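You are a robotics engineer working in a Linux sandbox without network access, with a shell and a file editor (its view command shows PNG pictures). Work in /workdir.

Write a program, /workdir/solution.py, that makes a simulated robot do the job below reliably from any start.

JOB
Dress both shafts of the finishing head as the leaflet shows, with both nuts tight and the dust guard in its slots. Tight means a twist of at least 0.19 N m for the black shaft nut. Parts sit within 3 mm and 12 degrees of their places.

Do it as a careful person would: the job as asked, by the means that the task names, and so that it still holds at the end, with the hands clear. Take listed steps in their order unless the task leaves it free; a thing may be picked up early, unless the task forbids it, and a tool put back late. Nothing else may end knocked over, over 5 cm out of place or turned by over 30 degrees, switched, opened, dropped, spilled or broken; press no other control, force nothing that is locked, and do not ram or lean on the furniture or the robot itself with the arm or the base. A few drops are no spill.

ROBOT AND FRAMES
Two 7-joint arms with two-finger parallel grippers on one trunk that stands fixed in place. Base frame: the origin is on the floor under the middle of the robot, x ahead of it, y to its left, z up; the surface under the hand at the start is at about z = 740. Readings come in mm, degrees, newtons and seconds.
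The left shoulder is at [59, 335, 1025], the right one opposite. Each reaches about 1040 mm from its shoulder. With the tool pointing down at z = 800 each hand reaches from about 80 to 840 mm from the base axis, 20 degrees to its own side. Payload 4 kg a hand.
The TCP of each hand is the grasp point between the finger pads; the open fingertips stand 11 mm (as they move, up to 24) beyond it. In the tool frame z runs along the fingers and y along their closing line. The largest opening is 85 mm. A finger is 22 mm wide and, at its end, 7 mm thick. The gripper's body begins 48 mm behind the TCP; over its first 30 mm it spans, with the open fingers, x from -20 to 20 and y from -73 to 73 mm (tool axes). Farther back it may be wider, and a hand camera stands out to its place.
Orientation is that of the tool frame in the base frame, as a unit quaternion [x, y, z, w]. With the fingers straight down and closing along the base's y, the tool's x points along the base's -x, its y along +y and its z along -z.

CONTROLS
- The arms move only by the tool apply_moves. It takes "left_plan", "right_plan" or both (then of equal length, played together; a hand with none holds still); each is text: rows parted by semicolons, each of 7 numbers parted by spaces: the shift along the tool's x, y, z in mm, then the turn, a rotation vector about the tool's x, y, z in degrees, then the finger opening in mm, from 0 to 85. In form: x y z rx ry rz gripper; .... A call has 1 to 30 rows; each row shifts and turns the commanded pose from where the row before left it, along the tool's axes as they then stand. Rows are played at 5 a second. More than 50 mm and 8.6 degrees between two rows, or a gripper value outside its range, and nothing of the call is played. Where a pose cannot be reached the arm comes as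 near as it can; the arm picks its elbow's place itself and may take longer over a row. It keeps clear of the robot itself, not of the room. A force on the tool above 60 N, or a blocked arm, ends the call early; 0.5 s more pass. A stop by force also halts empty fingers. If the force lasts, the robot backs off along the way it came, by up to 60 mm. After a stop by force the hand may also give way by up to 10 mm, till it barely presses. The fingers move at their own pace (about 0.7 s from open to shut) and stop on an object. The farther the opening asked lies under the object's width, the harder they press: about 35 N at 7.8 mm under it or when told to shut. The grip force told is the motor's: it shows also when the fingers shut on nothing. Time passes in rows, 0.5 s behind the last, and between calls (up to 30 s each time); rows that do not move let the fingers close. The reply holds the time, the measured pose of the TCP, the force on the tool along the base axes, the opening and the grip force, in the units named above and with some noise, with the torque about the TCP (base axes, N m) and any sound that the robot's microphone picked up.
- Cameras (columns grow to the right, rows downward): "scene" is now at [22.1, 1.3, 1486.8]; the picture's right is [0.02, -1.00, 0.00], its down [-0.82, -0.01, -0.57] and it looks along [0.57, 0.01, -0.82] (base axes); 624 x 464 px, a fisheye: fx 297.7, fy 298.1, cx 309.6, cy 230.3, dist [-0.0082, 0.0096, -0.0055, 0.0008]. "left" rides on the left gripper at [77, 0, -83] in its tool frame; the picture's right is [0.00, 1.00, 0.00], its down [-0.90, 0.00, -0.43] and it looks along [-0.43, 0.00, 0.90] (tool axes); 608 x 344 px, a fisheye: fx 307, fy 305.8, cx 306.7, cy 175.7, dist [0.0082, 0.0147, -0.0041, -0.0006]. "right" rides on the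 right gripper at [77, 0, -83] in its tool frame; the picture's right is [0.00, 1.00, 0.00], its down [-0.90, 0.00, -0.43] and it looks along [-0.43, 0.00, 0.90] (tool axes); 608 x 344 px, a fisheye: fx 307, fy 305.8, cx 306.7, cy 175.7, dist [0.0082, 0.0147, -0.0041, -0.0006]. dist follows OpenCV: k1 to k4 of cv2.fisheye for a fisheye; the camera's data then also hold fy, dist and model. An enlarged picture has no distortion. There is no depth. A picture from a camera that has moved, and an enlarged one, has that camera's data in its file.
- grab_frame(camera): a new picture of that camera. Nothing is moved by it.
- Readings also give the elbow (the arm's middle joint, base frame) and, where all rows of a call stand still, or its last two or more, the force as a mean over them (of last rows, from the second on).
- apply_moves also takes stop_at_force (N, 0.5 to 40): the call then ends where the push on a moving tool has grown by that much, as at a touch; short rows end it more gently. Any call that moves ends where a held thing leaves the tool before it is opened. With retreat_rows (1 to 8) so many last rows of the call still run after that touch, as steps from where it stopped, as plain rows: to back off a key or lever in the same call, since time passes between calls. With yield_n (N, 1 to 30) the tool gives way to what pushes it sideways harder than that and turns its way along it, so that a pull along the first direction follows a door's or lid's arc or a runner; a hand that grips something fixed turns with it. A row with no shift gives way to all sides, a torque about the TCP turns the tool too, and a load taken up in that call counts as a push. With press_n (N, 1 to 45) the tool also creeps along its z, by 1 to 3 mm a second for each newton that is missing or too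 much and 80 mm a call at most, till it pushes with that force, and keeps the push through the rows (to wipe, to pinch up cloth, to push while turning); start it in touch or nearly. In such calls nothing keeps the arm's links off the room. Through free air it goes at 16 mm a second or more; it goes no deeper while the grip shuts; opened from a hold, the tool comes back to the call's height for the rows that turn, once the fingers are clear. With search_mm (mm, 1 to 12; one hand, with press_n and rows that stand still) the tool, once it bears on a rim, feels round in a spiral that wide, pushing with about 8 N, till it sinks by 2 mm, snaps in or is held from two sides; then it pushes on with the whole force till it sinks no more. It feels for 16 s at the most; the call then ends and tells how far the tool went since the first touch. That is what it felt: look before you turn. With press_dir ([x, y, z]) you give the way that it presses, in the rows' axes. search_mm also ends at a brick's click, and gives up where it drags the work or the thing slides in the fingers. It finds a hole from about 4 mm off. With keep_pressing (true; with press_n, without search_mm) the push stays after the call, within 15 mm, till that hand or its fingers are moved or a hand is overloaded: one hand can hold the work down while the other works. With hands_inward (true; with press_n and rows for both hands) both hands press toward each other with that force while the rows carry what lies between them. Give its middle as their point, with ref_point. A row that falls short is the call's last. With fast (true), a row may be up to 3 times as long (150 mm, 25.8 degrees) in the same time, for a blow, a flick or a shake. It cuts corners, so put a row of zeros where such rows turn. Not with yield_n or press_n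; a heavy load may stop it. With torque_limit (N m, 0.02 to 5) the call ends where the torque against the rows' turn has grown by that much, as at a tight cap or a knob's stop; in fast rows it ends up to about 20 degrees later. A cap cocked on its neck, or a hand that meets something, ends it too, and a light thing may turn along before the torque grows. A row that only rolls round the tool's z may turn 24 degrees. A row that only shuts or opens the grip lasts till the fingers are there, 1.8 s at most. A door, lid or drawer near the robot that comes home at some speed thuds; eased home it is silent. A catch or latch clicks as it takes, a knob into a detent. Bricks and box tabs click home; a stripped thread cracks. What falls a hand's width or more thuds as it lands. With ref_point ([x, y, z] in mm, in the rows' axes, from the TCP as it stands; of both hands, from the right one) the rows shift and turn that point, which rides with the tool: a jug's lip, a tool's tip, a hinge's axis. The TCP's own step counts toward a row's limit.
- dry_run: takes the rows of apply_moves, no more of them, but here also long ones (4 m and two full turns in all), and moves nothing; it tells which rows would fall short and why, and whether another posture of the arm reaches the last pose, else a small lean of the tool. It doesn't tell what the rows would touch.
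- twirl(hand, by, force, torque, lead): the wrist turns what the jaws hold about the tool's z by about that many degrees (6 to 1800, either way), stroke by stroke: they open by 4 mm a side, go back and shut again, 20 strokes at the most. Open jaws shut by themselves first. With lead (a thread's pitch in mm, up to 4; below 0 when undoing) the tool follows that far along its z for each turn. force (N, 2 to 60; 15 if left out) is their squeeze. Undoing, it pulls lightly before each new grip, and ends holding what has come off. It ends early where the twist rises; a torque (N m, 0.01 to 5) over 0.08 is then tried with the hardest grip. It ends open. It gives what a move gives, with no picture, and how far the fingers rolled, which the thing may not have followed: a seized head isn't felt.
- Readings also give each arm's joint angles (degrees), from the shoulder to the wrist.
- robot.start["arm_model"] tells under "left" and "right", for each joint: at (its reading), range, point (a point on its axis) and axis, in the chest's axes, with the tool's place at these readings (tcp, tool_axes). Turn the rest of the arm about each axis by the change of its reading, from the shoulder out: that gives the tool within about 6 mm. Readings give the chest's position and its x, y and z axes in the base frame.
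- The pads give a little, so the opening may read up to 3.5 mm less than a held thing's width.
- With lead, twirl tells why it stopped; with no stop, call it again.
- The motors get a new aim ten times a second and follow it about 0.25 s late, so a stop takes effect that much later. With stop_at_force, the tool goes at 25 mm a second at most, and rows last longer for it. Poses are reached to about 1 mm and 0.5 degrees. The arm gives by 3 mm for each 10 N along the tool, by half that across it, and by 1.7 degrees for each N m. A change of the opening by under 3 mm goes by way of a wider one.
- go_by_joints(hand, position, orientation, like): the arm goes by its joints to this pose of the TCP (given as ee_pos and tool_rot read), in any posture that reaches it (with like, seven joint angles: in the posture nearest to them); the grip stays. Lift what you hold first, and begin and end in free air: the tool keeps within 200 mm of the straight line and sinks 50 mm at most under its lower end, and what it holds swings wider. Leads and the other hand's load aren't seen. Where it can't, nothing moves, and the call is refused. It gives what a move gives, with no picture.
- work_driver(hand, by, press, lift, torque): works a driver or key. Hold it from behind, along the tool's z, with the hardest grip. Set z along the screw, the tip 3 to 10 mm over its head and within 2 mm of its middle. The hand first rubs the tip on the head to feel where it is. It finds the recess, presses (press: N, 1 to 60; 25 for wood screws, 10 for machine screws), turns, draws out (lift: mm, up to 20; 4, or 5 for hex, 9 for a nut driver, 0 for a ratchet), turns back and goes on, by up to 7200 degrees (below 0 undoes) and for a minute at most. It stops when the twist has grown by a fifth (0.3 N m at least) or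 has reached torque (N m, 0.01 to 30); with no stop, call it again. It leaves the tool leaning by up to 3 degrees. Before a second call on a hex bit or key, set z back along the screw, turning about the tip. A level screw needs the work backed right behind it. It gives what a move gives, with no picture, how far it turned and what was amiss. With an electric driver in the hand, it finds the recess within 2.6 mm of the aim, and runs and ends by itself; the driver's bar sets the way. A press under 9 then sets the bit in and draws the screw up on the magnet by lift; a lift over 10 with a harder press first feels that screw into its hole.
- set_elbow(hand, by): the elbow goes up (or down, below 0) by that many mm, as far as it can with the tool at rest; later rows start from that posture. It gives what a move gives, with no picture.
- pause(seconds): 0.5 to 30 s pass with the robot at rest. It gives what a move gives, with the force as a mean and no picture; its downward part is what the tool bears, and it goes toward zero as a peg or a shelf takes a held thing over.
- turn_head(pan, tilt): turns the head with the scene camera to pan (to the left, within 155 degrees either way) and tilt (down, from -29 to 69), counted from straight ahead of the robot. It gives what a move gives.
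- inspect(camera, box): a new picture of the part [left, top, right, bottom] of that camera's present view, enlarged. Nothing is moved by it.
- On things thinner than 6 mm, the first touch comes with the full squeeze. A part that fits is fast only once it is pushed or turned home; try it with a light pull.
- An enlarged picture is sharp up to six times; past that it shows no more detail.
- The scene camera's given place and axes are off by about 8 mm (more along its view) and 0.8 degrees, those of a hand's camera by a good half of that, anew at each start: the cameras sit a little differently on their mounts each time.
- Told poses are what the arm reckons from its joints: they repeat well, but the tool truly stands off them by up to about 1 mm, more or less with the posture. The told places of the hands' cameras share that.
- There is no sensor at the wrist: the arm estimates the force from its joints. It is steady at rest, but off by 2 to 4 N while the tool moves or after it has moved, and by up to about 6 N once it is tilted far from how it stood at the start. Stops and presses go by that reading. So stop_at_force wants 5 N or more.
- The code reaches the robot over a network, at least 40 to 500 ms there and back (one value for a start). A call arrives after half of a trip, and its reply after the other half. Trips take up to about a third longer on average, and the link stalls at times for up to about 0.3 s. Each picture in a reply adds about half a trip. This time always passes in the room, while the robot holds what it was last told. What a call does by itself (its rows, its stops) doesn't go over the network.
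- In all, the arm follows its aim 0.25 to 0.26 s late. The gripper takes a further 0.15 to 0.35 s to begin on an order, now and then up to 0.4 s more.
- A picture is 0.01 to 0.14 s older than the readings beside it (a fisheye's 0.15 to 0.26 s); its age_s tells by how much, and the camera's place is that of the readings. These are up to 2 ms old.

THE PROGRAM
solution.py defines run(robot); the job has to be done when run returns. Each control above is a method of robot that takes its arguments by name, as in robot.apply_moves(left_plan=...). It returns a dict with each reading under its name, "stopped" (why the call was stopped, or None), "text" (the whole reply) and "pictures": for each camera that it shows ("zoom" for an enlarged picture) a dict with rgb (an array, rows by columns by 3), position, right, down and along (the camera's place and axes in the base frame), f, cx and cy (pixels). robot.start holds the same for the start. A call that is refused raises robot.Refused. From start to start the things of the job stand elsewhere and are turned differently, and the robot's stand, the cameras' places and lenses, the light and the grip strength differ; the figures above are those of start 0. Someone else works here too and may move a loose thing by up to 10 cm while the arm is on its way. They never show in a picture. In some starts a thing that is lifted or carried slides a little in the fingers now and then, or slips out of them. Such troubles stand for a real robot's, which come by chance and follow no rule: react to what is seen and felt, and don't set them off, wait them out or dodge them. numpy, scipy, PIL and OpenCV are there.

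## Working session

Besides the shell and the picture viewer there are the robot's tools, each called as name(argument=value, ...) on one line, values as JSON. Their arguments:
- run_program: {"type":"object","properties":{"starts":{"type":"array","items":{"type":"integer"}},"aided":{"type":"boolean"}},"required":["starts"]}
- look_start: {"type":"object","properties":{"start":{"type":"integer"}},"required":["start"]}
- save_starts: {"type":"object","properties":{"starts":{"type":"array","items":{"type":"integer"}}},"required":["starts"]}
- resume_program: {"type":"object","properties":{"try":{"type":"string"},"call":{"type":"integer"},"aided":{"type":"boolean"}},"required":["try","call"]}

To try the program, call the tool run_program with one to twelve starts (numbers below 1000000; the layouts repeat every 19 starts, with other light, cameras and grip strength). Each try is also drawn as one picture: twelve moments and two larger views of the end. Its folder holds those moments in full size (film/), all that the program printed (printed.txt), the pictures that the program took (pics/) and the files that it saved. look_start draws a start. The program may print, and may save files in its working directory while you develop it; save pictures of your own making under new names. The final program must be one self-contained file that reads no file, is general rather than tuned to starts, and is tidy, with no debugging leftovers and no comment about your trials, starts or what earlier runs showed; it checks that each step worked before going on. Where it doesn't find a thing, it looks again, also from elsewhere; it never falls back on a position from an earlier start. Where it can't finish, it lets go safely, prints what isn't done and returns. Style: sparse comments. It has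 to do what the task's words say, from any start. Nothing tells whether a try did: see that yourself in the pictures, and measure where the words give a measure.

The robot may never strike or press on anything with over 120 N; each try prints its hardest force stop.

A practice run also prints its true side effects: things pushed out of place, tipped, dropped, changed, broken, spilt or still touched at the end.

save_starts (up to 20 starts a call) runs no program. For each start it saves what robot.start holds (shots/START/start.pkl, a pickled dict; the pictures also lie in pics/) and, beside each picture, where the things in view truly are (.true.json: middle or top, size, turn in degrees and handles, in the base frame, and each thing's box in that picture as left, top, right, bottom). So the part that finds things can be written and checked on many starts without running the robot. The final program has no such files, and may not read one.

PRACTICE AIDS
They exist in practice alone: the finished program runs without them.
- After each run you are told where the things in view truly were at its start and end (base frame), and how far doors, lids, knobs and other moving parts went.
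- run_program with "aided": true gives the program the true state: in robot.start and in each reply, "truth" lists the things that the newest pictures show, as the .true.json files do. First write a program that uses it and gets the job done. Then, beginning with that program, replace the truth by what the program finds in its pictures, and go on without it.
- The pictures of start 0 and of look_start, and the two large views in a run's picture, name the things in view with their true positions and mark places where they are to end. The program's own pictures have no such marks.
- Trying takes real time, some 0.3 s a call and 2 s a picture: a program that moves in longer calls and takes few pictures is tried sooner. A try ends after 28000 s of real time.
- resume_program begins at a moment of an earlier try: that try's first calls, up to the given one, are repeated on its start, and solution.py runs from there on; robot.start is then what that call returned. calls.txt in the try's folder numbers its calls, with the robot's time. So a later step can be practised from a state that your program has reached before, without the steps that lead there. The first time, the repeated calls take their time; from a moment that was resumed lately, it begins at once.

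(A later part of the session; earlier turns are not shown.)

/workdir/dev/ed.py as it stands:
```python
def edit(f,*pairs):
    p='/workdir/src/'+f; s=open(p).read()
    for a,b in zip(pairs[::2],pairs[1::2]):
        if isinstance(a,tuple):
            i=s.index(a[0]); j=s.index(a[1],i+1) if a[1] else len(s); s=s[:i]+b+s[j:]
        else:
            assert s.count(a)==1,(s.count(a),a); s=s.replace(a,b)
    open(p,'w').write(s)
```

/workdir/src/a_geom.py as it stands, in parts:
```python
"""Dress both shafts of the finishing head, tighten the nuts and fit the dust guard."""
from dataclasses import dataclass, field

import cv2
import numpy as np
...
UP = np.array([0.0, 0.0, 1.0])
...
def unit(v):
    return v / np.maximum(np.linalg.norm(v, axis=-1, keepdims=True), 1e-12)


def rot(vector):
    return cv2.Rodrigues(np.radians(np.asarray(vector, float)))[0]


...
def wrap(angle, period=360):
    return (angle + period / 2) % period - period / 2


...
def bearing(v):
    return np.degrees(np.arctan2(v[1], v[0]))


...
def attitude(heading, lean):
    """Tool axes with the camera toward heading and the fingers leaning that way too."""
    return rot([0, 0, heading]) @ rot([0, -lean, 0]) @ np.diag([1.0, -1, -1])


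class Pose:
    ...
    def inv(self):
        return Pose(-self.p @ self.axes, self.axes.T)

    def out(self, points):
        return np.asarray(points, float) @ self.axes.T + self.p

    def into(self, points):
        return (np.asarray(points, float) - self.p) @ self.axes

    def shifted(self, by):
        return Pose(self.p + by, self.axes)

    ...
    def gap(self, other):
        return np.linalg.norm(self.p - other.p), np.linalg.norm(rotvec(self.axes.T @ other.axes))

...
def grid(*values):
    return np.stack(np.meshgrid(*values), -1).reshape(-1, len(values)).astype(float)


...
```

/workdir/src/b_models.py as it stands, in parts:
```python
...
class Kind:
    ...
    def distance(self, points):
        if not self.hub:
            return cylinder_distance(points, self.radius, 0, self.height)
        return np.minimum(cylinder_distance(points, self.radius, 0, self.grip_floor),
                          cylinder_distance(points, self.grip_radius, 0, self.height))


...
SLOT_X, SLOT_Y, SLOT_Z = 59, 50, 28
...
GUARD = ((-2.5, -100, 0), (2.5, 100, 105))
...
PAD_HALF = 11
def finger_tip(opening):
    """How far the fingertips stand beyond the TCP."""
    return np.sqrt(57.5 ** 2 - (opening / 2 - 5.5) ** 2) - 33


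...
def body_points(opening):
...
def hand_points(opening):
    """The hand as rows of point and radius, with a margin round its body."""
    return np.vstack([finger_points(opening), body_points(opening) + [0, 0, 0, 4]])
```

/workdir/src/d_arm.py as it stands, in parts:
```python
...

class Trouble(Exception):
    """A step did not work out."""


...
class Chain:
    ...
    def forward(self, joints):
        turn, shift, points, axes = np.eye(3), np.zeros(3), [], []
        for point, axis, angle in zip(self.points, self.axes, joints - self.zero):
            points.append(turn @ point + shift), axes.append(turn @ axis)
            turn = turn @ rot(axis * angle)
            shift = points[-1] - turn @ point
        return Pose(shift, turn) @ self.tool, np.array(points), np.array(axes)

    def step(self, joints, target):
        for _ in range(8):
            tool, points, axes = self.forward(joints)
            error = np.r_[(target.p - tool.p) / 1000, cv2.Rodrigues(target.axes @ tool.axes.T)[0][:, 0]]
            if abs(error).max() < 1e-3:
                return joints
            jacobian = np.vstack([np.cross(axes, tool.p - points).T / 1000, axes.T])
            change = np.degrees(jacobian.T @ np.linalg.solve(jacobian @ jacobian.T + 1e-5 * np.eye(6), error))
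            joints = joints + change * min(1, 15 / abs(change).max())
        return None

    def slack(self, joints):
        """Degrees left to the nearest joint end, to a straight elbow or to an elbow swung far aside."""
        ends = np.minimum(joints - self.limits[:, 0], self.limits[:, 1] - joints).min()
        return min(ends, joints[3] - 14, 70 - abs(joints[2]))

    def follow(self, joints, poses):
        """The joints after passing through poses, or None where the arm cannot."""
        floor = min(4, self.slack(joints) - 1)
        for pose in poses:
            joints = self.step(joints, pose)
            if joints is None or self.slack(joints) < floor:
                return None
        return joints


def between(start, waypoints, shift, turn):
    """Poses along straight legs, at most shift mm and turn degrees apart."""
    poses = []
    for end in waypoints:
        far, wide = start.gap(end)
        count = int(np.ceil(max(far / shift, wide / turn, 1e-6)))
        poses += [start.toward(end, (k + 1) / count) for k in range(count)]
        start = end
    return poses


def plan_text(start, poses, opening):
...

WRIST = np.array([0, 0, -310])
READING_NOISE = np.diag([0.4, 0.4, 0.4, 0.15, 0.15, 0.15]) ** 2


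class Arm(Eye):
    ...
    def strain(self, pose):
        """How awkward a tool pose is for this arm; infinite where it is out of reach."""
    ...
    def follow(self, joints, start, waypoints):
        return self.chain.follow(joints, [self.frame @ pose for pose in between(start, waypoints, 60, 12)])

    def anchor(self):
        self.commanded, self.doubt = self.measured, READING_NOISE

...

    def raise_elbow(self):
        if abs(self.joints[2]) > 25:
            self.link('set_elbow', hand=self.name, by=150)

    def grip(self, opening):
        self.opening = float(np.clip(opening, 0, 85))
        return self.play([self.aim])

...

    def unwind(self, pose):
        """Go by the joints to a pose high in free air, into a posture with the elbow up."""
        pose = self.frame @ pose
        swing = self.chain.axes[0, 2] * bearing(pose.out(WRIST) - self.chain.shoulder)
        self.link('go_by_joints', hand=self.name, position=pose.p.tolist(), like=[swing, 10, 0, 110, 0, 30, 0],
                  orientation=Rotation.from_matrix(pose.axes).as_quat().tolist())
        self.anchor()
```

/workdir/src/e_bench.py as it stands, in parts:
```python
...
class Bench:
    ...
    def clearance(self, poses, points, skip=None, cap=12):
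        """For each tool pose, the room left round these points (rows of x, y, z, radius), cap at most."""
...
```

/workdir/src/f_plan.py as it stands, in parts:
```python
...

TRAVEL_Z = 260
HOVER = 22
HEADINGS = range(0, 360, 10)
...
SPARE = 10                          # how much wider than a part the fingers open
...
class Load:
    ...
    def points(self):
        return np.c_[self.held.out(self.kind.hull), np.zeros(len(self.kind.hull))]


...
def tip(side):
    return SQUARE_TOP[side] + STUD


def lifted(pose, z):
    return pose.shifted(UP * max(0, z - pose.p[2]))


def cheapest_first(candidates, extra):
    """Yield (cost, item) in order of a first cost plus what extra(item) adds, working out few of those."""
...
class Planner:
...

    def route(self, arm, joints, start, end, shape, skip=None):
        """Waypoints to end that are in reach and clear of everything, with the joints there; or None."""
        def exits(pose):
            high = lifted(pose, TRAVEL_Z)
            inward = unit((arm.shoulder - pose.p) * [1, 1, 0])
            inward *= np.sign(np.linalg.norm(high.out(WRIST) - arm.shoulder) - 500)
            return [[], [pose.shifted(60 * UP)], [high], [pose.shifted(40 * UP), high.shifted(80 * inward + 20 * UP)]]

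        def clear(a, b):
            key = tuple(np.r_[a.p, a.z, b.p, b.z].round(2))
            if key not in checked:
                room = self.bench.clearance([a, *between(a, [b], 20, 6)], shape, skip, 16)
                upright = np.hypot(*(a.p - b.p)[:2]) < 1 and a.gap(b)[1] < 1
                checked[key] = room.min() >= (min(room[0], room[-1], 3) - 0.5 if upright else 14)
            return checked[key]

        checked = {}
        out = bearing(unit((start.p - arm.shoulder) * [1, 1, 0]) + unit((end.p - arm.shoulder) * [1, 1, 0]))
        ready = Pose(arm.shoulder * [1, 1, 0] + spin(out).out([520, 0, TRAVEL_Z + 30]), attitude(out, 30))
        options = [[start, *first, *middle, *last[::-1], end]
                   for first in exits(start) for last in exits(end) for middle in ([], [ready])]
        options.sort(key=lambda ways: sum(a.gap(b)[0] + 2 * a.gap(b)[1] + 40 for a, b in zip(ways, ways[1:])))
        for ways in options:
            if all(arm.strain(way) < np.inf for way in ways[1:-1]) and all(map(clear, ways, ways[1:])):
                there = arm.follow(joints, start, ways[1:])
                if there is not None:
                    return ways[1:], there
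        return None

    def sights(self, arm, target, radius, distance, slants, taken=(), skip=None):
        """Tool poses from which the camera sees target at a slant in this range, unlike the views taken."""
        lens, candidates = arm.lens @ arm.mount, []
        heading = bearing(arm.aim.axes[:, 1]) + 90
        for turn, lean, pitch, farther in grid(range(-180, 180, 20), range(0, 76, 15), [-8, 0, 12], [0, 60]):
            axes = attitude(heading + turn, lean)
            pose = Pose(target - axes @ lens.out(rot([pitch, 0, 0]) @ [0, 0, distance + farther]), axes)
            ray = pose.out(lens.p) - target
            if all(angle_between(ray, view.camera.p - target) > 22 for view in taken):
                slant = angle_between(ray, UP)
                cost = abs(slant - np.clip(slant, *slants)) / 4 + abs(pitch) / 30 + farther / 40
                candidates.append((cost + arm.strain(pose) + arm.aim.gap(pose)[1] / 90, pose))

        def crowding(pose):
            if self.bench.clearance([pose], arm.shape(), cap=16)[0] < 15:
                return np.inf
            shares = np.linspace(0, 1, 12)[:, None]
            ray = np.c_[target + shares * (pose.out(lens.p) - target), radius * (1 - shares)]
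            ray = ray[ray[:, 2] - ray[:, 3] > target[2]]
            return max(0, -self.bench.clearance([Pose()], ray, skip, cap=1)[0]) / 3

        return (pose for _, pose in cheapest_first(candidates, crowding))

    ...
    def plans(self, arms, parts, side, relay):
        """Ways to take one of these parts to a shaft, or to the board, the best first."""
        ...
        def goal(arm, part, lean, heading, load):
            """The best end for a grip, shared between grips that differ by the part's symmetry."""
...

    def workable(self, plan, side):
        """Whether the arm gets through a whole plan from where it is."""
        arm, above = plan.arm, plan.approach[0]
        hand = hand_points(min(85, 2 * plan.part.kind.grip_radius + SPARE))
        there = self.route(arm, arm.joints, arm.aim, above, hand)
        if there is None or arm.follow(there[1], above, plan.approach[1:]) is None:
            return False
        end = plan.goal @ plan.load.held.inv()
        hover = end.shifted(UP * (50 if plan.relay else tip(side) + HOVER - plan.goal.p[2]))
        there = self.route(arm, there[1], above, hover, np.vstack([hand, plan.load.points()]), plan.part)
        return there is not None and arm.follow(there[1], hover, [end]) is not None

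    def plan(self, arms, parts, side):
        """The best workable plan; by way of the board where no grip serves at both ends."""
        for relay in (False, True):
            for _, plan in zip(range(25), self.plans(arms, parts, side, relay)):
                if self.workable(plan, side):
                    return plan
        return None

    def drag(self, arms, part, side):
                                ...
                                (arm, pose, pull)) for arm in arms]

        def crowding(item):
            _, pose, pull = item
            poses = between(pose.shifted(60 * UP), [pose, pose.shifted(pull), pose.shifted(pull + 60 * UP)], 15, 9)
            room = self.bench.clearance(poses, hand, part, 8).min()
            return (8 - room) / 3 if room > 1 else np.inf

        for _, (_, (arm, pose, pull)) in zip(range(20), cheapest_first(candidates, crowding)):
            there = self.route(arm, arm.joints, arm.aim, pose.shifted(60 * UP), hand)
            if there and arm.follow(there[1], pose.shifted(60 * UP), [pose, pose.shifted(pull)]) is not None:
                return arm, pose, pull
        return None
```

```bash
cd /workdir; sed -n 1,140p runs/016_start2/log.txt | cut -c1-220
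```

```text
[1 1s cpu1 p0]     apply_moves l  [ 493.7  226.8 1090.3] F [-0.4  0.1  1.6] w 85.2 0.0 j [ -1  20 -22  76   7  86 160] 
[2 10s cpu1 p0]     go_by_joints l  [ 429.9  720.  1060. ] F [-0.7  2.8  0.2] w 85.2 0.0 j [-47  15   0  92  -1  48   3] 
[3 11s cpu1 p0]     apply_moves r  [ 472.2 -267.6 1090.5] F [-0.6 -0.6 -0.6] w 85.2 0.0 j [-36  30 -75  80  29  91 143] 
[4 19s cpu1 p0]     go_by_joints r  [ 429.5 -720.  1059.6] F [-0.8 -0.4 -0.3] w 85.2 0.0 j [-50  15  -4  92   1  48   1] 
[12 21s cpu1 p6] guard [106.7  -0.2  -0.4] tilt 0.7 yaw 0
[14 27s cpu1 p7]     apply_moves l  [-23.9  29.8 217.3] F [-1.7  2.1  1.7] w 85.2 0.0 j [ 28  31 -20  98  66  35 -84] 
[17 30s cpu2 p8]     apply_moves l  [-127.3   92.8  244.5] F [-1.1  2.3  0.8] w 85.2 0.1 j [-12  31 -64  99  42  52 -33] 
[20 34s cpu2 p9]     apply_moves l  [ -2.4   5.1 216.3] F [-1.2  0.3  1. ] w 85.2 0.0 j [-16  62 -78  81  48  45  18] 
[23 37s cpu2 p10]     apply_moves l  [-22.8  64.3 229.2] F [-1.6 -0.6  0.6] w 85.2 0.1 j [-10  68 -87  56  44  84  61] 
[26 42s cpu2 p11]     apply_moves l  [-49.6 -13.5 218.2] F [-3.6  1.7  2.4] w 85.2 0.1 j [ 48  28  14 116   5 -19 -12] 
[28 43s cpu3 p12] head [-9.4 -2.8  7.1] tilt 0.0 yaw -0 5 [-4.7  0.8  3.9] [0.85, 0.85, 0.76, 0.85, 0.81]
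[29 49s cpu3 p12]     apply_moves l  [-184.1  750.4  306.7] F [-1.4  1.8  1.5] w 85.2 0.0 j [-16  17  41  93 -19  50  18] 
[31 53s cpu3 p12]     go_by_joints l  [-184.7  750.3  306.1] F [0.7 1.3 0.3] w 85.2 0.0 j [-49  15  -2  92   0  48   2] 
[32 58s cpu3 p12]     apply_moves r  [-25.2 -32.  219.5] F [-0.7 -0.6  1.1] w 85.2 0.1 j [ 25  28 -17 103  66  33 -87] 
[35 62s cpu3 p13]     apply_moves r  [-128.2  -90.7  245.8] F [ 0.3 -1.6  0.3] w 85.2 0.0 j [-20  26 -63 103  36  49 -29] 
[38 65s cpu3 p14]     apply_moves r  [ -2.1  -5.8 217.2] F [-0.8 -0.1  0.6] w 85.2 0.0 j [-23  58 -76  87  46  41  17] 
[41 68s cpu3 p15]     apply_moves r  [-23.2 -65.3 230.3] F [-0.8 -0.1  0.9] w 85.2 0.1 j [-19  66 -86  64  42  81  58] 
[44 74s cpu3 p16]     apply_moves r  [-49.   10.8 220.3] F [-1.6 -1.   1.7] w 85.2 0.0 j [ 46  25  17 122   7 -21 -14] 
[46 75s cpu4 p17] head [-8.9 -2.5  7.3] tilt 0.0 yaw -0 5 [-4.4  2.5 -5. ] [0.83, 0.89, 0.82, 0.88, 0.82]
[47 81s cpu4 p17]     apply_moves r  [-183.7 -690.6  305.5] F [-0.7  0.   0.1] w 85.2 0.1 j [-49  15  -2  92  -1  48   2] 
[52 82s cpu15 p21] survey blue[-189  282    2]0.81 red[ 71 333  16]0.86 brass[-12 335   9]0.80 steel[-192   94   -9]0.69 steel[-91 230   5]0.66 steel[-107  138    5]0.70 green[-152 -167   14]0.82 steel[-99  40   5]0.70 d
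[52 82s cpu15 p21] ===== the steel flange on the left shaft
[52 82s cpu15 p21] plan steel flange left ('right', '', np.float64(0.5), 'lean 55', array([-107.3,  138.2,    5. ]), array([ 0. , 68. , 41.5]))
[53 100s cpu15 p21]     apply_moves r  [-144.3   79.5  105.6] F [-2.  -0.7  1.9] w 85.2 0.1 j [ -6  55 -63 124 -46 -34  83] 
[56 105s cpu16 p22]     apply_moves r  [-116.4  119.4   70.7] F [-1.2 -0.1  0.1] w 85.2 0.1 j [  14   56  -53   86 -124  -49  153] 
[58 106s cpu16 p23] examined steel flange right [-106.9  138.6   -0.3] tilt 0.0 yaw -0 0.68
[58 106s cpu16 p23] plan steel flange left ('right', '', np.float64(0.5), 'lean 55', array([-106.9,  138.6,    4.2]), array([ 0. , 68. , 41.5]))
[59 110s cpu17 p23]     apply_moves r  [-112.4  128.7   87.5] F [-1.  -0.4  1. ] w 62.5 0.0 j [ -7  72 -67 118 -28 -39  87] 
[61 112s cpu17 p23]     apply_moves r  [-112.4  129.    51.7] F [-1.5 -0.6  2.3] w 62.5 0.0 j [ -7  77 -65 118 -23 -42  86] 
[62 114s cpu17 p23]     apply_moves r {'stop_at_force': 9} [-112.   128.8   22. ] F [-1.6  0.4  1.5] w 62.5 0.0 j [ -6  82 -64 117 -19 -43  86] 
[63 116s cpu17 p23]     apply_moves r  [-112.9  129.    22.1] F [-1.2  0.3  1.6] w 46.8 38.2 j [ -6  82 -64 117 -19 -43  86] 
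[64 118s cpu17 p23]     apply_moves r  [-112.8  128.5   51.4] F [-1.4  0.  -0.7] w 46.8 38.7 j [ -7  77 -65 118 -23 -42  86] 
[65 119s cpu17 p23]     apply_moves r  [-112.8  128.9   87.1] F [-0.5 -0.7  0.5] w 46.8 37.9 j [ -7  71 -66 119 -28 -39  85] 
[66 122s cpu17 p23]     apply_moves r  [ -8.6  61.2 225.5] F [-0.7  0.   1.1] w 46.8 38.4 j [-11  47 -65 110 -56 -32  86] 
[68 123s cpu17 p24] held steel flange 0.79 [ 0.  -0.2  0.8] [-0.  -0.2  0. ]
[69 125s cpu17 p24]     apply_moves r  [ -9.2  61.3 210.4] F [-0.6 -0.5  1. ] w 46.8 38.4 j [-11  49 -65 111 -52 -33  83] 
[70 132s cpu17 p24]     apply_moves r {'stop_at_force': 12} [-9.1 61.  64.4] F [-1.4  0.7  1. ] w 46.8 38.3 j [ -8  72 -62 114 -27 -48  75] 
[71 133s cpu17 p24]     apply_moves r  [-9.1 61.  64.6] F [-1.3  0.6  1.8] w 61.5 0.1 j [ -8  72 -62 114 -27 -48  75] 
[72 135s cpu17 p24]     apply_moves r  [ -9.3  61.7 225.1] F [-1.2 -0.4  1.8] w 61.5 0.1 j [-11  47 -65 110 -55 -32  85] 
[73 137s cpu17 p24]     apply_moves r  [-87.2  -8.5 159.1] F [-1.6  0.4  1.4] w 85.2 0.0 j [-21  61 -71 135 -26 -56  68] 
[75 138s cpu17 p25] seat steel flange 0.65 [-0.4  0.   0.4] 0.2
[75 138s cpu17 p25] ===== the steel flange on the right shaft
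[75 138s cpu18 p25] plan steel flange right ('right', '', np.float64(0.5), 'lean 55', array([-99.4,  40.2,   5. ]), array([  0. , -68. ,  41.5]))
[76 141s cpu18 p25]     apply_moves r  [-130.8  -20.7  106.8] F [-0.5 -0.3  2. ] w 85.2 0.0 j [-24  52 -60 128 -34 -18  86] 
[79 144s cpu18 p26]     apply_moves r  [-106.    21.1   72.1] F [-0.8 -1.5  1.1] w 85.2 0.1 j [ 40  39  13  98 -28  33  51] 
[81 146s cpu18 p27] examined steel flange right [-99.1  40.4   1. ] tilt 0.0 yaw 0 0.66
[81 146s cpu19 p27] plan steel flange right ('right', '', np.float64(0.5), 'lean 55', array([-99.1,  40.4,   5.5]), array([  0. , -68. ,  41.5]))
[82 149s cpu19 p27]     apply_moves r  [-104.9   30.6   89.3] F [-1.  -0.4  2.5] w 62.5 0.0 j [-22  68 -64 126 -19 -31  83] 
[84 151s cpu19 p27]     apply_moves r  [-105.1   30.8   53.1] F [-2.1 -0.4  1.8] w 62.5 0.0 j [-21  74 -62 125 -14 -34  83] 
[85 153s cpu19 p27]     apply_moves r {'stop_at_force': 9} [-104.9   31.1   22.6] F [-1.8  0.3  1.7] w 62.5 0.0 j [-21  79 -60 124 -11 -36  85] 
[86 155s cpu19 p27]     apply_moves r  [-105.3   31.3   23.6] F [-1.8 -0.2  1.3] w 46.5 38.4 j [-21  79 -60 124 -11 -36  85] 
[87 156s cpu19 p27]     apply_moves r  [-105.4   31.    52.9] F [-1.1 -0.1  0.7] w 46.5 37.9 j [-21  74 -62 125 -14 -34  83] 
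[88 158s cpu19 p27]     apply_moves r  [-104.9   30.8   88.4] F [-1.2  0.3 -0.6] w 46.5 38.6 j [-22  68 -64 126 -19 -31  83] 
[89 162s cpu19 p27]     apply_moves r  [-11.4 -71.6 233. ] F [-0.9  0.   1.2] w 46.5 38.2 j [-19  37 -63 121 -54 -40  66] 
[91 163s cpu19 p28] held steel flange 0.83 [-0.3 -0.4 -0.9] [ 0.  0. -0.]
[92 164s cpu19 p28]     apply_moves r  [-10.1 -71.6 220. ] F [-0.6 -0.5 -0.6] w 46.5 37.8 j [-18  40 -63 122 -52 -43  65] 
[93 171s cpu19 p28]     apply_moves r {'stop_at_force': 12} [-10.7 -71.1  73.4] F [-2.   0.1  0.1] w 46.5 37.9 j [-11  64 -54 126 -27 -63  54] 
[94 172s cpu19 p28]     apply_moves r {'stop_at_force': 12} [-10.7 -70.9  63.9] F [-1.7  0.1  0.2] w 46.5 38.1 j [-11  65 -53 126 -26 -64  54] 
[95 173s cpu19 p28]     apply_moves r  [-10.4 -70.8  64. ] F [-1.4 -0.5  1.1] w 62.8 0.1 j [-11  65 -53 126 -26 -64  54] 
[96 175s cpu19 p28]     apply_moves r  [ -9.5 -71.2 234.6] F [-1.1 -1.5  0. ] w 62.5 0.0 j [-19  37 -63 121 -55 -40  67] 
[97 179s cpu19 p28]     apply_moves r  [ -22.5 -213.8  128.8] F [-2.4  0.7  2.2] w 85.2 0.0 j [-57  87 -72  88   1  48 100] 
[99 180s cpu20 p29] seat steel flange 0.72 [-0.1  0.   0.9] 0.1
[99 180s cpu20 p29] ===== the red scouring drum on the left shaft
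[99 180s cpu20 p29] plan red scouring drum left ('left', '', np.float64(0.2), 'lean 40', array([ 71.4, 333.3,  16. ]), array([ 0. , 68. , 50.5]))
[100 185s cpu20 p29]     apply_moves r  [-185.1 -689.7  305.3] F [-0.9 -1.2  0.1] w 85.2 0.0 j [-56  15 -12  92   4  48  -2] 
[102 190s cpu20 p29]     apply_moves l  [  0.6 322.7 122.3] F [-0.6  3.4  2.6] w 85.2 0.1 j [ 30  34  28 127   7 -21 -25] 
[105 196s cpu23 p30]     apply_moves l  [ 51.5 326.4  94.4] F [-0.9  2.4  0.3] w 85.2 0.1 j [  2  42  -4  86   9  38 -16] 
[107 197s cpu23 p31] examined red scouring drum left [ 71.3 333.1   0.2] tilt 0.2 yaw 13 0.84
[107 197s cpu24 p31] plan red scouring drum left ('left', '', np.float64(0.1), 'lean 40', array([ 71.3, 333.1,  16.2]), array([ 0. , 68. , 50.5]))
[108 200s cpu24 p31]     apply_moves l  [ 67.1 334.2  97.3] F [-2.2  3.4  3.2] w 72.5 0.0 j [ -4  38  -5 110  16  -8  -8] 
[110 202s cpu24 p31]     apply_moves l  [ 68.3 333.3  61.7] F [-1.4  2.3  2.1] w 72.5 0.1 j [ -2  43  -3 111  14 -14  -7] 
[111 204s cpu24 p31]     apply_moves l {'stop_at_force': 9} [ 67.5 333.2  32.2] F [-0.8  2.1  3. ] w 72.5 0.1 j [ -1  47  -1 111  14 -18  -7] 
[112 206s cpu24 p31]     apply_moves l  [ 67.4 333.4  32.5] F [-3.1  1.9  3. ] w 56.8 38.4 j [ -1  47  -1 111  14 -18  -7] 
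[113 207s cpu24 p31]     apply_moves l  [ 68.  333.5  62.7] F [-0.7  3.8  1.6] w 56.8 37.8 j [ -2  43  -3 111  14 -14  -7] 
[114 209s cpu24 p31]     apply_moves l  [ 67.9 333.7  97.6] F [-0.7  2.8  1.5] w 56.8 38.3 j [ -4  38  -5 110  15  -8  -8] 
[115 212s cpu24 p31]     apply_moves l  [ -4.   68.8 235.4] F [-1.7  2.4  3.5] w 56.8 37.8 j [ 40  24  11 102  10  15 -20] 
[117 213s cpu24 p32] held red scouring drum 0.89 [-0.2 -0.2 -0.3] [-0.3 -0.1  0.1]
[118 215s cpu24 p32]     apply_moves l  [ -3.4  69.9 220.9] F [-2.4  2.8  3.5] w 56.8 37.9 j [ 40  25  12 103  10  13 -20] 
[119 221s cpu24 p32]     apply_moves l {'stop_at_force': 12} [-3.7 70.1 82.3] F [-1.4 -1.   2.8] w 56.8 37.8 j [ 42  41  16 111   8 -10 -22] 
[120 222s cpu24 p32]     apply_moves l  [-3.8 71.1 82.4] F [-1.5  2.6  3.1] w 72.8 0.1 j [ 43  41  16 111   8  -9 -22] 
[121 224s cpu24 p32]     apply_moves l  [ -4.2  70.7 235.1] F [-1.9  3.1  1.7] w 72.8 0.1 j [ 40  24  12 102   9  15 -19] 
[122 228s cpu24 p32]     apply_moves l  [-29.4 207.6 140.4] F [-3.8  2.   1.8] w 85.2 0.0 j [-54 103 -95  95  40  45  66] 
[124 229s cpu24 p33] seat red scouring drum 0.79 [-0.  -0.   0.5] 0.0
[124 229s cpu24 p33] ===== the black bristle wheel on the right shaft
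[124 229s cpu24 p33] plan black bristle wheel right ('right', '', np.float64(0.2), 'lean 40', array([ 153.6, -290.7,   13. ]), array([  0. , -68. ,  50.5]))
[125 234s cpu25 p33]     apply_moves l  [-184.7  751.6  306.2] F [0.  2.4 3.1] w 85.2 0.1 j [-86  23 -55  91  28  52 -21] 
[127 238s cpu25 p33]     go_by_joints l  [-184.3  750.   306.4] F [0.1 2.3 0.6] w 85.2 0.0 j [-49  15  -2  92   0  48   2] 
[128 242s cpu25 p33]     apply_moves r  [  84.8 -289.2  113.6] F [-1.4 -0.2  1.6] w 85.2 0.0 j [ 18  39  20 111  17 -14 -31] 
[131 246s cpu25 p34]     apply_moves r  [ 137.7 -292.   104.8] F [-0.9 -1.1  0.6] w 85.2 0.0 j [ -2  52  -7  64  10  51 -12] 
[133 247s cpu26 p35] examined black bristle wheel right [ 149.8 -290.    -2.1] tilt 13.5 yaw -16 0.84
[133 247s cpu26 p35] plan black bristle wheel right ('right', '', np.float64(0.1), 'lean 40', array([ 153.5, -289.9,   13.4]), array([  0. , -68. ,  50.5]))
[134 250s cpu26 p35]     apply_moves r  [ 154.  -289.6  108.5] F [-1.5 -1.2  0.7] w 46.5 0.1 j [ -7  48 -12  75  11  31  -3] 
[136 252s cpu26 p35]     apply_moves r  [ 154.6 -290.1   73.7] F [-0.6 -0.1  1.6] w 46.5 0.0 j [ -7  51 -11  77  12  27  -3] 
[137 254s cpu26 p35]     apply_moves r {'stop_at_force': 9} [ 154.3 -290.    44. ] F [-1.4 -0.5  1.3] w 46.5 0.0 j [ -6  53 -10  78  12  23  -3] 
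[138 256s cpu26 p35]     apply_moves r  [ 154.4 -289.9   44. ] F [-0.9  0.   1.9] w 32.0 32.8 j [ -6  53 -10  78  12  23  -3] 
[139 257s cpu26 p35]     apply_moves r  [ 154.7 -290.2   74.5] F [-1.4 -1.6  0.5] w 32.0 33.1 j [ -7  51 -11  77  12  27  -3] 
[140 259s cpu26 p35]     apply_moves r  [ 154.2 -290.4  108.6] F [-2.  -0.3  0.4] w 32.0 33.5 j [ -7  48 -12  75  11  31  -2] 
[141 264s cpu26 p35]     apply_moves r  [ -5.6 -70.  258.1] F [-0.4 -0.5  1.1] w 32.0 33.5 j [ 18  19  -8 105  19  17 -21] 
[143 265s cpu26 p36] held black bristle wheel 0.83 [-0.   0.2  0.4] [0.7 0.3 0.3]
[144 266s cpu26 p36]     apply_moves r  [ -6.4 -69.3 243.3] F [-0.4 -0.4  0.7] w 32.0 32.6 j [ 20  20  -5 106  21  15 -23] 
[145 273s cpu26 p36]     apply_moves r {'stop_at_force': 12} [ -6.  -69.1  98.6] F [-1.3 -2.8  2.8] w 32.0 33.0 j [ 36  36  17 116  25 -12 -33] 
[146 274s cpu26 p36]     apply_moves r  [ -6.6 -68.   98.5] F [-1.  -0.3  2.1] w 45.5 0.1 j [ 37  36  17 116  25 -12 -33] 
[147 277s cpu26 p36]     apply_moves r  [ -6.7 -67.8 256. ] F [-1.3 -0.1  2.2] w 45.5 0.1 j [ 18  19  -9 105  24  18 -25] 
[148 280s cpu26 p36]     apply_moves r  [ -17.9 -180.9  179.5] F [-1.4 -0.6  1.9] w 85.2 0.1 j [-53  80 -86  91  29  48  65] 
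[150 281s cpu27 p37] seat black bristle wheel 0.77 [0.1 0.  0. ] 0.0
[150 281s cpu27 p37] ===== the orange spacer on the left shaft
[150 281s cpu27 p37] plan orange spacer left ('right', '', np.float64(0.1), 'lean 40', array([ 121.8, -165.4,    6. ]), array([-0. , 68. , 82.5]))
[151 285s cpu27 p37]     apply_moves r  [  57.8 -191.2  107.9] F [-1.3 -0.3  1.2] w 85.2 0.0 j [-10  40 -21 113   0 -15  20] 
[154 288s cpu28 p38]     apply_moves r  [ 103.4 -175.1   65.8] F [-0.2 -0.6  0.5] w 85.2 0.0 j [ 9 51 -1 72 -3 42 12] 
[156 289s cpu29 p39] examined orange spacer right [ 122.  -164.9    0.4] tilt 0.1 yaw 0 0.83
[156 289s cpu29 p39] plan orange spacer left ('right', '', np.float64(0.1), 'lean 40', array([ 122. , -164.9,    6.4]), array([-0. , 68. , 82.5]))
[157 293s cpu29 p39]     apply_moves r  [ 116.  -165.5   91.8] F [0.3 0.6 0.9] w 46.5 0.1 j [13 44  1 98 -6 -1  4] 
[159 295s cpu29 p39]     apply_moves r  [ 116.  -165.5   56.5] F [-1.   0.3  1.4] w 46.5 0.0 j [12 48  1 98 -6 -6  4] 
[160 297s cpu29 p39]     apply_moves r {'stop_at_force': 9} [ 115.8 -165.5   26.8] F [-1.3 -0.6  0.9] w 46.5 0.1 j [ 12  51   0  99  -5 -10   4] 
[161 298s cpu29 p39]     apply_moves r  [ 115.7 -165.4   26.7] F [-1.  -0.7  1. ] w 31.2 31.2 j [ 12  51   0  99  -5 -10   4] 
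[162 300s cpu29 p39]     apply_moves r  [ 115.9 -165.5   56.7] F [-0.7 -1.2  1.1] w 31.2 31.0 j [12 48  1 98 -5 -6  4] 
[163 301s cpu29 p39]     apply_moves r  [ 115.1 -165.7   91.8] F [-0.3  0.   0. ] w 31.2 30.9 j [13 44  1 98 -6 -1  4] 
[164 306s cpu29 p39]     apply_moves r  [ -5.5  64.3 231. ] F [-1.6 -0.4  2.1] w 31.2 30.9 j [ 23  29 -11  95  -2  17  10] 
[166 307s cpu29 p40] held orange spacer 0.89 [-0.2 -0.4  0.1] [ 0.2 -0.1  0. ]
[167 309s cpu29 p40]     apply_moves r  [ -4.6  64.5 216. ] F [-0.5 -0.7  1.6] w 31.2 31.4 j [ 24  30 -10  96  -1  15  10] 
[168 314s cpu29 p40]     apply_moves r {'stop_at_force': 12} [ -5.2  64.1 109.8] F [-0.5 -0.8  2.4] w 31.2 31.5 j [ 24  40 -10 102   0  -1  10] 
[169 315s cpu29 p40]     apply_moves r  [ -5.2  64.1 109.8] F [-0.6 -0.4  2. ] w 46.5 0.1 j [ 24  40 -10 102   0  -1  10] 
[170 317s cpu29 p40]     apply_moves r  [ -4.8  64.1 229.4] F [-0.8 -0.9  2. ] w 46.5 0.0 j [ 24  29 -11  95  -1  17  10] 
[171 319s cpu29 p40]     apply_moves r  [-85.6  32.4 167.2] F [-0.8  0.2  2. ] w 85.2 0.1 j [ 64  34  22 130 -25 -39  -4] 
[173 320s cpu29 p41] seat orange spacer 0.61 [-0.2 -0.3  0.1] 0.3
[173 320s cpu29 p41] ===== the orange spacer on the right shaft
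[173 320s cpu30 p41] plan orange spacer right ('right', '', np.float64(0.1), 'lean 40', array([ -26.2, -202.3,    6. ]), array([  0. , -68. ,  82.5]))
[174 323s cpu30 p41]     apply_moves r  [ -76.6 -249.8  108.1] F [-1.1 -0.7  1.7] w 85.2 0.0 j [-25  33 -12 129  73 -31 -21] 
[177 328s cpu30 p42]     apply_moves r  [ -44.  -213.9   65.2] F [-1.2 -0.6  0.1] w 85.2 0.1 j [-22  46 -47 105  56  36 -36] 
[179 330s cpu30 p43] examined orange spacer right [ -25.8 -202.     0.3] tilt 0.0 yaw 0 0.80
[179 330s cpu31 p43] plan orange spacer right ('right', '', np.float64(0.1), 'lean 40', array([ -25.8, -202. ,    6.3]), array([  0. , -68. ,  82.5]))
[180 333s cpu31 p43]     apply_moves r  [ -32.  -205.1   92. ] F [-1.3 -1.1  1.2] w 46.5 0.0 j [ -32   47  -54  126  132   30 -105] 
[182 335s cpu31 p43]     apply_moves r  [ -32.  -204.7   56.9] F [-1.5 -0.4  1.3] w 46.5 0.1 j [ -32   54  -54  126  138   36 -107] 
[183 337s cpu31 p43]     apply_moves r {'stop_at_force': 9} [ -31.3 -204.7   26.3] F [-1.6 -0.5  1.8] w 46.5 0.1 j [ -31   60  -53  126  143   41 -109] 
[184 338s cpu31 p43]     apply_moves r  [ -31.4 -204.8   26.3] F [-1.7 -0.5  1.5] w 31.5 31.2 j [ -31   60  -53  126  143   41 -109] 
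[185 340s cpu31 p43]     apply_moves r  [ -32.4 -204.7   56.3] F [-1.7  0.   0.3] w 31.5 31.3 j [ -32   54  -54  126  139   36 -108] 
[186 341s cpu31 p43]     apply_moves r  [ -32.2 -204.5   91.6] F [-0.8  0.3  1.4] w 31.5 31.5 j [ -32   47  -54  126  132   30 -105] 
[187 345s cpu31 p43]     apply_moves r  [ -6.8 -70.2 237.6] F [-0.9 -1.2  1.6] w 31.5 31.1 j [ -9  28 -46 106  66  26 -61] 
[189 346s cpu31 p44] held orange spacer 0.89 [-0.1 -0.3  0.2] [0.1 0.1 0. ]
[190 348s cpu31 p44]     apply_moves r  [ -6.9 -70.4 223.6] F [ 0.3 -1.1  1.9] w 31.5 31.7 j [ -7  28 -43 107  70  24 -65] 
```

```bash
cd /workdir; cp -r src /tmp/src_bak1; cat > /tmp/e1.py <<'EOF'
exec(open('/workdir/dev/ed.py').read())
edit('d_arm.py',
'''    def step(self, joints, target):
        for _ in range(8):''','''    def step(self, joints, target, freedom=1.0):
        for _ in range(8):''',
'''            jacobian = np.vstack([np.cross(axes, tool.p - points).T / 1000, axes.T])
            change = np.degrees(jacobian.T @ np.linalg.solve(jacobian @ jacobian.T + 1e-5 * np.eye(6), error))
''','''            jacobian = freedom * np.vstack([np.cross(axes, tool.p - points).T / 1000, axes.T])
            change = jacobian.T @ np.linalg.solve(jacobian @ jacobian.T + 1e-5 * np.eye(6), error)
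            change = np.degrees(freedom * change)
''',
'''        return min(ends, joints[3] - 14, 70 - abs(joints[2]))
''','''        return min(ends, joints[3] - 10, 65 - abs(joints[2]))
''',
'''        floor = min(4, self.slack(joints) - 1)
        for pose in poses:
            joints = self.step(joints, pose)
            if joints is None or self.slack(joints) < floor:
                return None
        return joints
''','''        floor = min(4, self.slack(joints) - 1)
        for pose in poses:
            joints = self.step(joints, pose)
            if joints is None or self.slack(joints) < floor:
                return None
        return joints

    def postures(self, target):
        """Joints for a pose with the elbow up and the wrist bent either way, the least twisted first."""
        swing, found = self.axes[0, 2] * bearing(target.out(WRIST) - self.shoulder), []
        for bend in (50, -35):
            joints = np.array([swing, 25, 0, 100, 0, bend, 0])
            for pose in between(self.forward(joints)[0], [target], 60, 12):
                if joints is not None:
                    joints = self.step(joints, pose, np.array([1, 1, 0.3, 1, 1, 1, 1]))
            if joints is not None and self.slack(wrap(joints)) > 4:
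                found.append(wrap(joints))
        return sorted(found, key=lambda joints: np.linalg.norm(joints[2::2]))
''',
'''WRIST = np.array([0, 0, -310])
READING''','''READING''',
'''class Trouble(Exception):''','''WRIST = np.array([0, 0, -310])


class Trouble(Exception):''',
('    def raise_elbow(self):','    def grip('),'''    def reaches(self, waypoints):
        """Whether the robot itself says that it gets along these legs."""
        plan = plan_text(self.commanded, [self.frame @ pose for pose in waypoints], self.opening)
        return 'short' not in self.link('dry_run', **{f'{self.name}_plan': plan})['text']

''',
('    def unwind(self, pose):',None),'''    def hop(self, pose, posture):
        """Go by the joints to a pose high in free air."""
        pose, self.parked = self.frame @ pose, False
        reply = self.link('go_by_joints', hand=self.name, position=pose.p.tolist(), like=posture.tolist(),
                          orientation=Rotation.from_matrix(pose.axes).as_quat().tolist())
        self.anchor()
        if reply['stopped']:
            raise Trouble(f'the {self.name} arm was stopped: {reply["stopped"]}')
''')
edit('f_plan.py',
'''TRAVEL_Z = 260
''','''TRAVEL_Z, HOP_Z = 260, 320
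''',
('    def route(self, arm','    def sights('),'''    def clear(self, ways, shape, skip):
        """Whether straight legs keep wide of everything; an upright leg may pass closer."""
        for a, b in zip(ways, ways[1:]):
            room = self.bench.clearance([a, *between(a, [b], 20, 6)], shape, skip, 16)
            upright = np.hypot(*(a.p - b.p)[:2]) < 1 and a.gap(b)[1] < 1
            if room.min() < (min(room[0], room[-1], 3) - 0.5 if upright else 14):
                return False
        return True

    def exits(self, arm, pose, level, shape, skip):
        """Clear ways from a pose up to a level, each as a list of waypoints."""
        high = lifted(pose, level)
        inward = unit((arm.shoulder - pose.p) * [1, 1, 0])
        inward *= np.sign(np.linalg.norm(high.out(WRIST) - arm.shoulder) - 500)
        ways = [[high]] + [[pose.shifted(first * UP), high.shifted(aside * inward + 20 * UP)]
                           for first, aside in ((40, 80), (40, 160), (100, 120), (10, 160))]
        return (way for way in ways if arm.strain(way[-1]) < np.inf and self.clear([pose, *way], shape, skip))

    def route(self, arm, goals, shape, skip=None):
        """Straight legs from where the arm is to the first goal, leaving it able to pass the others; or None."""
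        def options(pose):
            return [[], [pose.shifted(60 * UP)], *islice(self.exits(arm, pose, TRAVEL_Z, shape, skip), 2)]

        start, entries = arm.aim, options(goals[0])
        routes = [[start, *first, *last[::-1], goals[0]] for first in options(start) for last in entries]
        routes.sort(key=lambda ways: sum(a.gap(b)[0] + 2 * a.gap(b)[1] + 40 for a, b in zip(ways, ways[1:])))
        for ways in islice((ways for ways in routes if self.clear(ways, shape, skip)), 4):
            if arm.follow(arm.joints, start, ways[1:] + goals[1:]) is not None:
                return ways[1:]
        return None

    def descent(self, arm, goals, shape, skip=None):
        """A posture high over the first goal from which the arm gets through them all, with the legs down."""
        for way in self.exits(arm, goals[0], HOP_Z, shape, skip):
            for posture in arm.chain.postures(arm.frame @ way[-1]):
                if arm.follow(posture, way[-1], way[-2::-1] + goals) is not None:
                    return posture, way[::-1] + goals[:1]
        return None

''',
('    def workable(self','    def plan('),'''    def workable(self, plan, side):
        """Whether the arm has a posture for each end of a plan."""
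        hand = hand_points(min(85, 2 * plan.part.kind.grip_radius + SPARE))
        end = plan.goal @ plan.load.held.inv()
        hover = end.shifted(UP * (50 if plan.relay else tip(side) + HOVER - plan.goal.p[2]))
        return (self.descent(plan.arm, plan.approach, hand) and
                self.descent(plan.arm, [hover, end], np.vstack([hand, plan.load.points()]), plan.part))

''',
'''            for _, plan in zip(range(25), self.plans(arms, parts, side, relay)):''',
'''            for plan in islice(self.plans(arms, parts, side, relay), 25):''',
('''        for _, (_, (arm, pose, pull)) in zip(''',None),'''        for _, (arm, pose, pull) in islice(cheapest_first(candidates, crowding), 20):
            if self.descent(arm, [pose.shifted(60 * UP), pose, pose.shifted(pull)], hand):
                return arm, pose, pull
        return None

    def guard_grips(self, arms, start):
        """Grips on the guard's top edge with the guard's way to its slots: (cost, (arm, load, way)), the best first."""
        candidates = []
        for arm in arms:
            for lean, along, tilt in grid(range(-20, 71, 10), range(-85, 86, 17), [0, 3]):
                axes = attitude(-90 * arm.sign, lean)
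                low = grid([-PAD_HALF, PAD_HALF], [0], [finger_tip(GUARD.thickness)]) @ axes.T
                held = Pose([0, along, GUARD.height - 22 - low[:, 2].min()], axes).inv()
                tipped = Pose(start.p, rot([0, -tilt, 0]))
                way = [tipped, tipped.shifted(20 * tipped.z), lifted(SLOTS, SLOT_Z + 10), SLOTS]
                cost = max(arm.strain(pose @ held.inv()) for pose in way) + abs(along) / 20 + abs(lean) / 40 + tilt / 2
                candidates.append((cost, (arm, Load(GUARD, held), way)))

        def crowding(item):
            _, load, way = item
            poses = [pose @ load.held.inv() for pose in between(way[0], way, 12, 9)]
            hand = hand_points(GUARD.thickness + SPARE)
            room = min(self.bench.clearance([*poses, poses[-1].shifted(40 * UP)], hand, self.bench.guard, 8).min(),
                       self.bench.guard.kind.distance(load.held.into(body_points(15)[:, :3])).min())
            return (8 - room) / 3 if room > 0.5 else np.inf

        return cheapest_first(candidates, crowding)
''')
edit('a_geom.py','''from dataclasses import dataclass, field
''','''from dataclasses import dataclass, field
from itertools import islice
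''')
EOF
python3 /tmp/e1.py; grep -n "GUARD\|guard" src/*.py
```

```text
src/a_geom.py:1:"""Dress both shafts of the finishing head, tighten the nuts and fit the dust guard."""
src/b_models.py:98:# The head's frame: on the board midway between the shafts, x toward the guard.
src/b_models.py:110:GUARD = ((-2.5, -100, 0), (2.5, 100, 105))
src/b_models.py:111:CLIPS = Pose([107, 0, 0])                             # the guard's rack on the board
src/b_models.py:133:def guard_outline(eye):
src/b_models.py:134:    """The guard stands on its two tabs, across x."""
src/e_bench.py:100:        self.guard = None
src/e_bench.py:117:        hulls = [corners(TRAY), self.leaflet.out(corners(LEAFLET_STAND)), self.guard.out(corners(GUARD))]
src/e_bench.py:181:        if skip is not GUARD:
src/e_bench.py:182:            boxes.append((self.guard, GUARD, 2))
src/e_bench.py:236:def find_guard(views, guess):
src/e_bench.py:238:    poses = [refine(views, guard_outline, pose, converge(3, 0.3, 10), (1, 10, 0.5, 0.5, 5, 1))
src/e_bench.py:239:             for pose in [guess, *match(views[-1], guard_outline, guesses, 30, 1.0)[:1]]]
src/e_bench.py:240:    fit, pose = max(((support(views[-1], guard_outline, pose), pose) for pose in poses), key=lambda item: item[0])
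src/f_plan.py:286:    def guard_grips(self, arms, start):
src/f_plan.py:287:        """Grips on the guard's top edge with the guard's way to its slots: (cost, (arm, load, way)), the best first."""
src/f_plan.py:292:                low = grid([-PAD_HALF, PAD_HALF], [0], [finger_tip(GUARD.thickness)]) @ axes.T
src/f_plan.py:293:                held = Pose([0, along, GUARD.height - 22 - low[:, 2].min()], axes).inv()
src/f_plan.py:297:                candidates.append((cost, (arm, Load(GUARD, held), way)))
src/f_plan.py:302:            hand = hand_points(GUARD.thickness + SPARE)
src/f_plan.py:303:            room = min(self.bench.clearance([*poses, poses[-1].shifted(40 * UP)], hand, self.bench.guard, 8).min(),
src/f_plan.py:304:                       self.bench.guard.kind.distance(load.held.into(body_points(15)[:, :3])).min())
src/g_job.py:56:        """Clear the view, find the head, the leaflet, the guard and the parts, and calibrate the hand cameras."""
src/g_job.py:87:            self.bench.guard = find_guard([self.scene.look(CLIPS.out(1.5 * corners(GUARD)))], CLIPS)
src/g_job.py:89:            if self.bench.guard and self.bench.leaflet:
src/g_job.py:91:        raise Trouble('the finishing head, its guard or its leaflet is not to be seen')
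src/h_job.py:13:        self.left.append('the dust guard in its slots')
src/h_job.py:20:        self.persist(self.fit_guard)
src/h_job.py:220:    def fit_guard(self):
src/h_job.py:221:        raise Trouble('guard')
```

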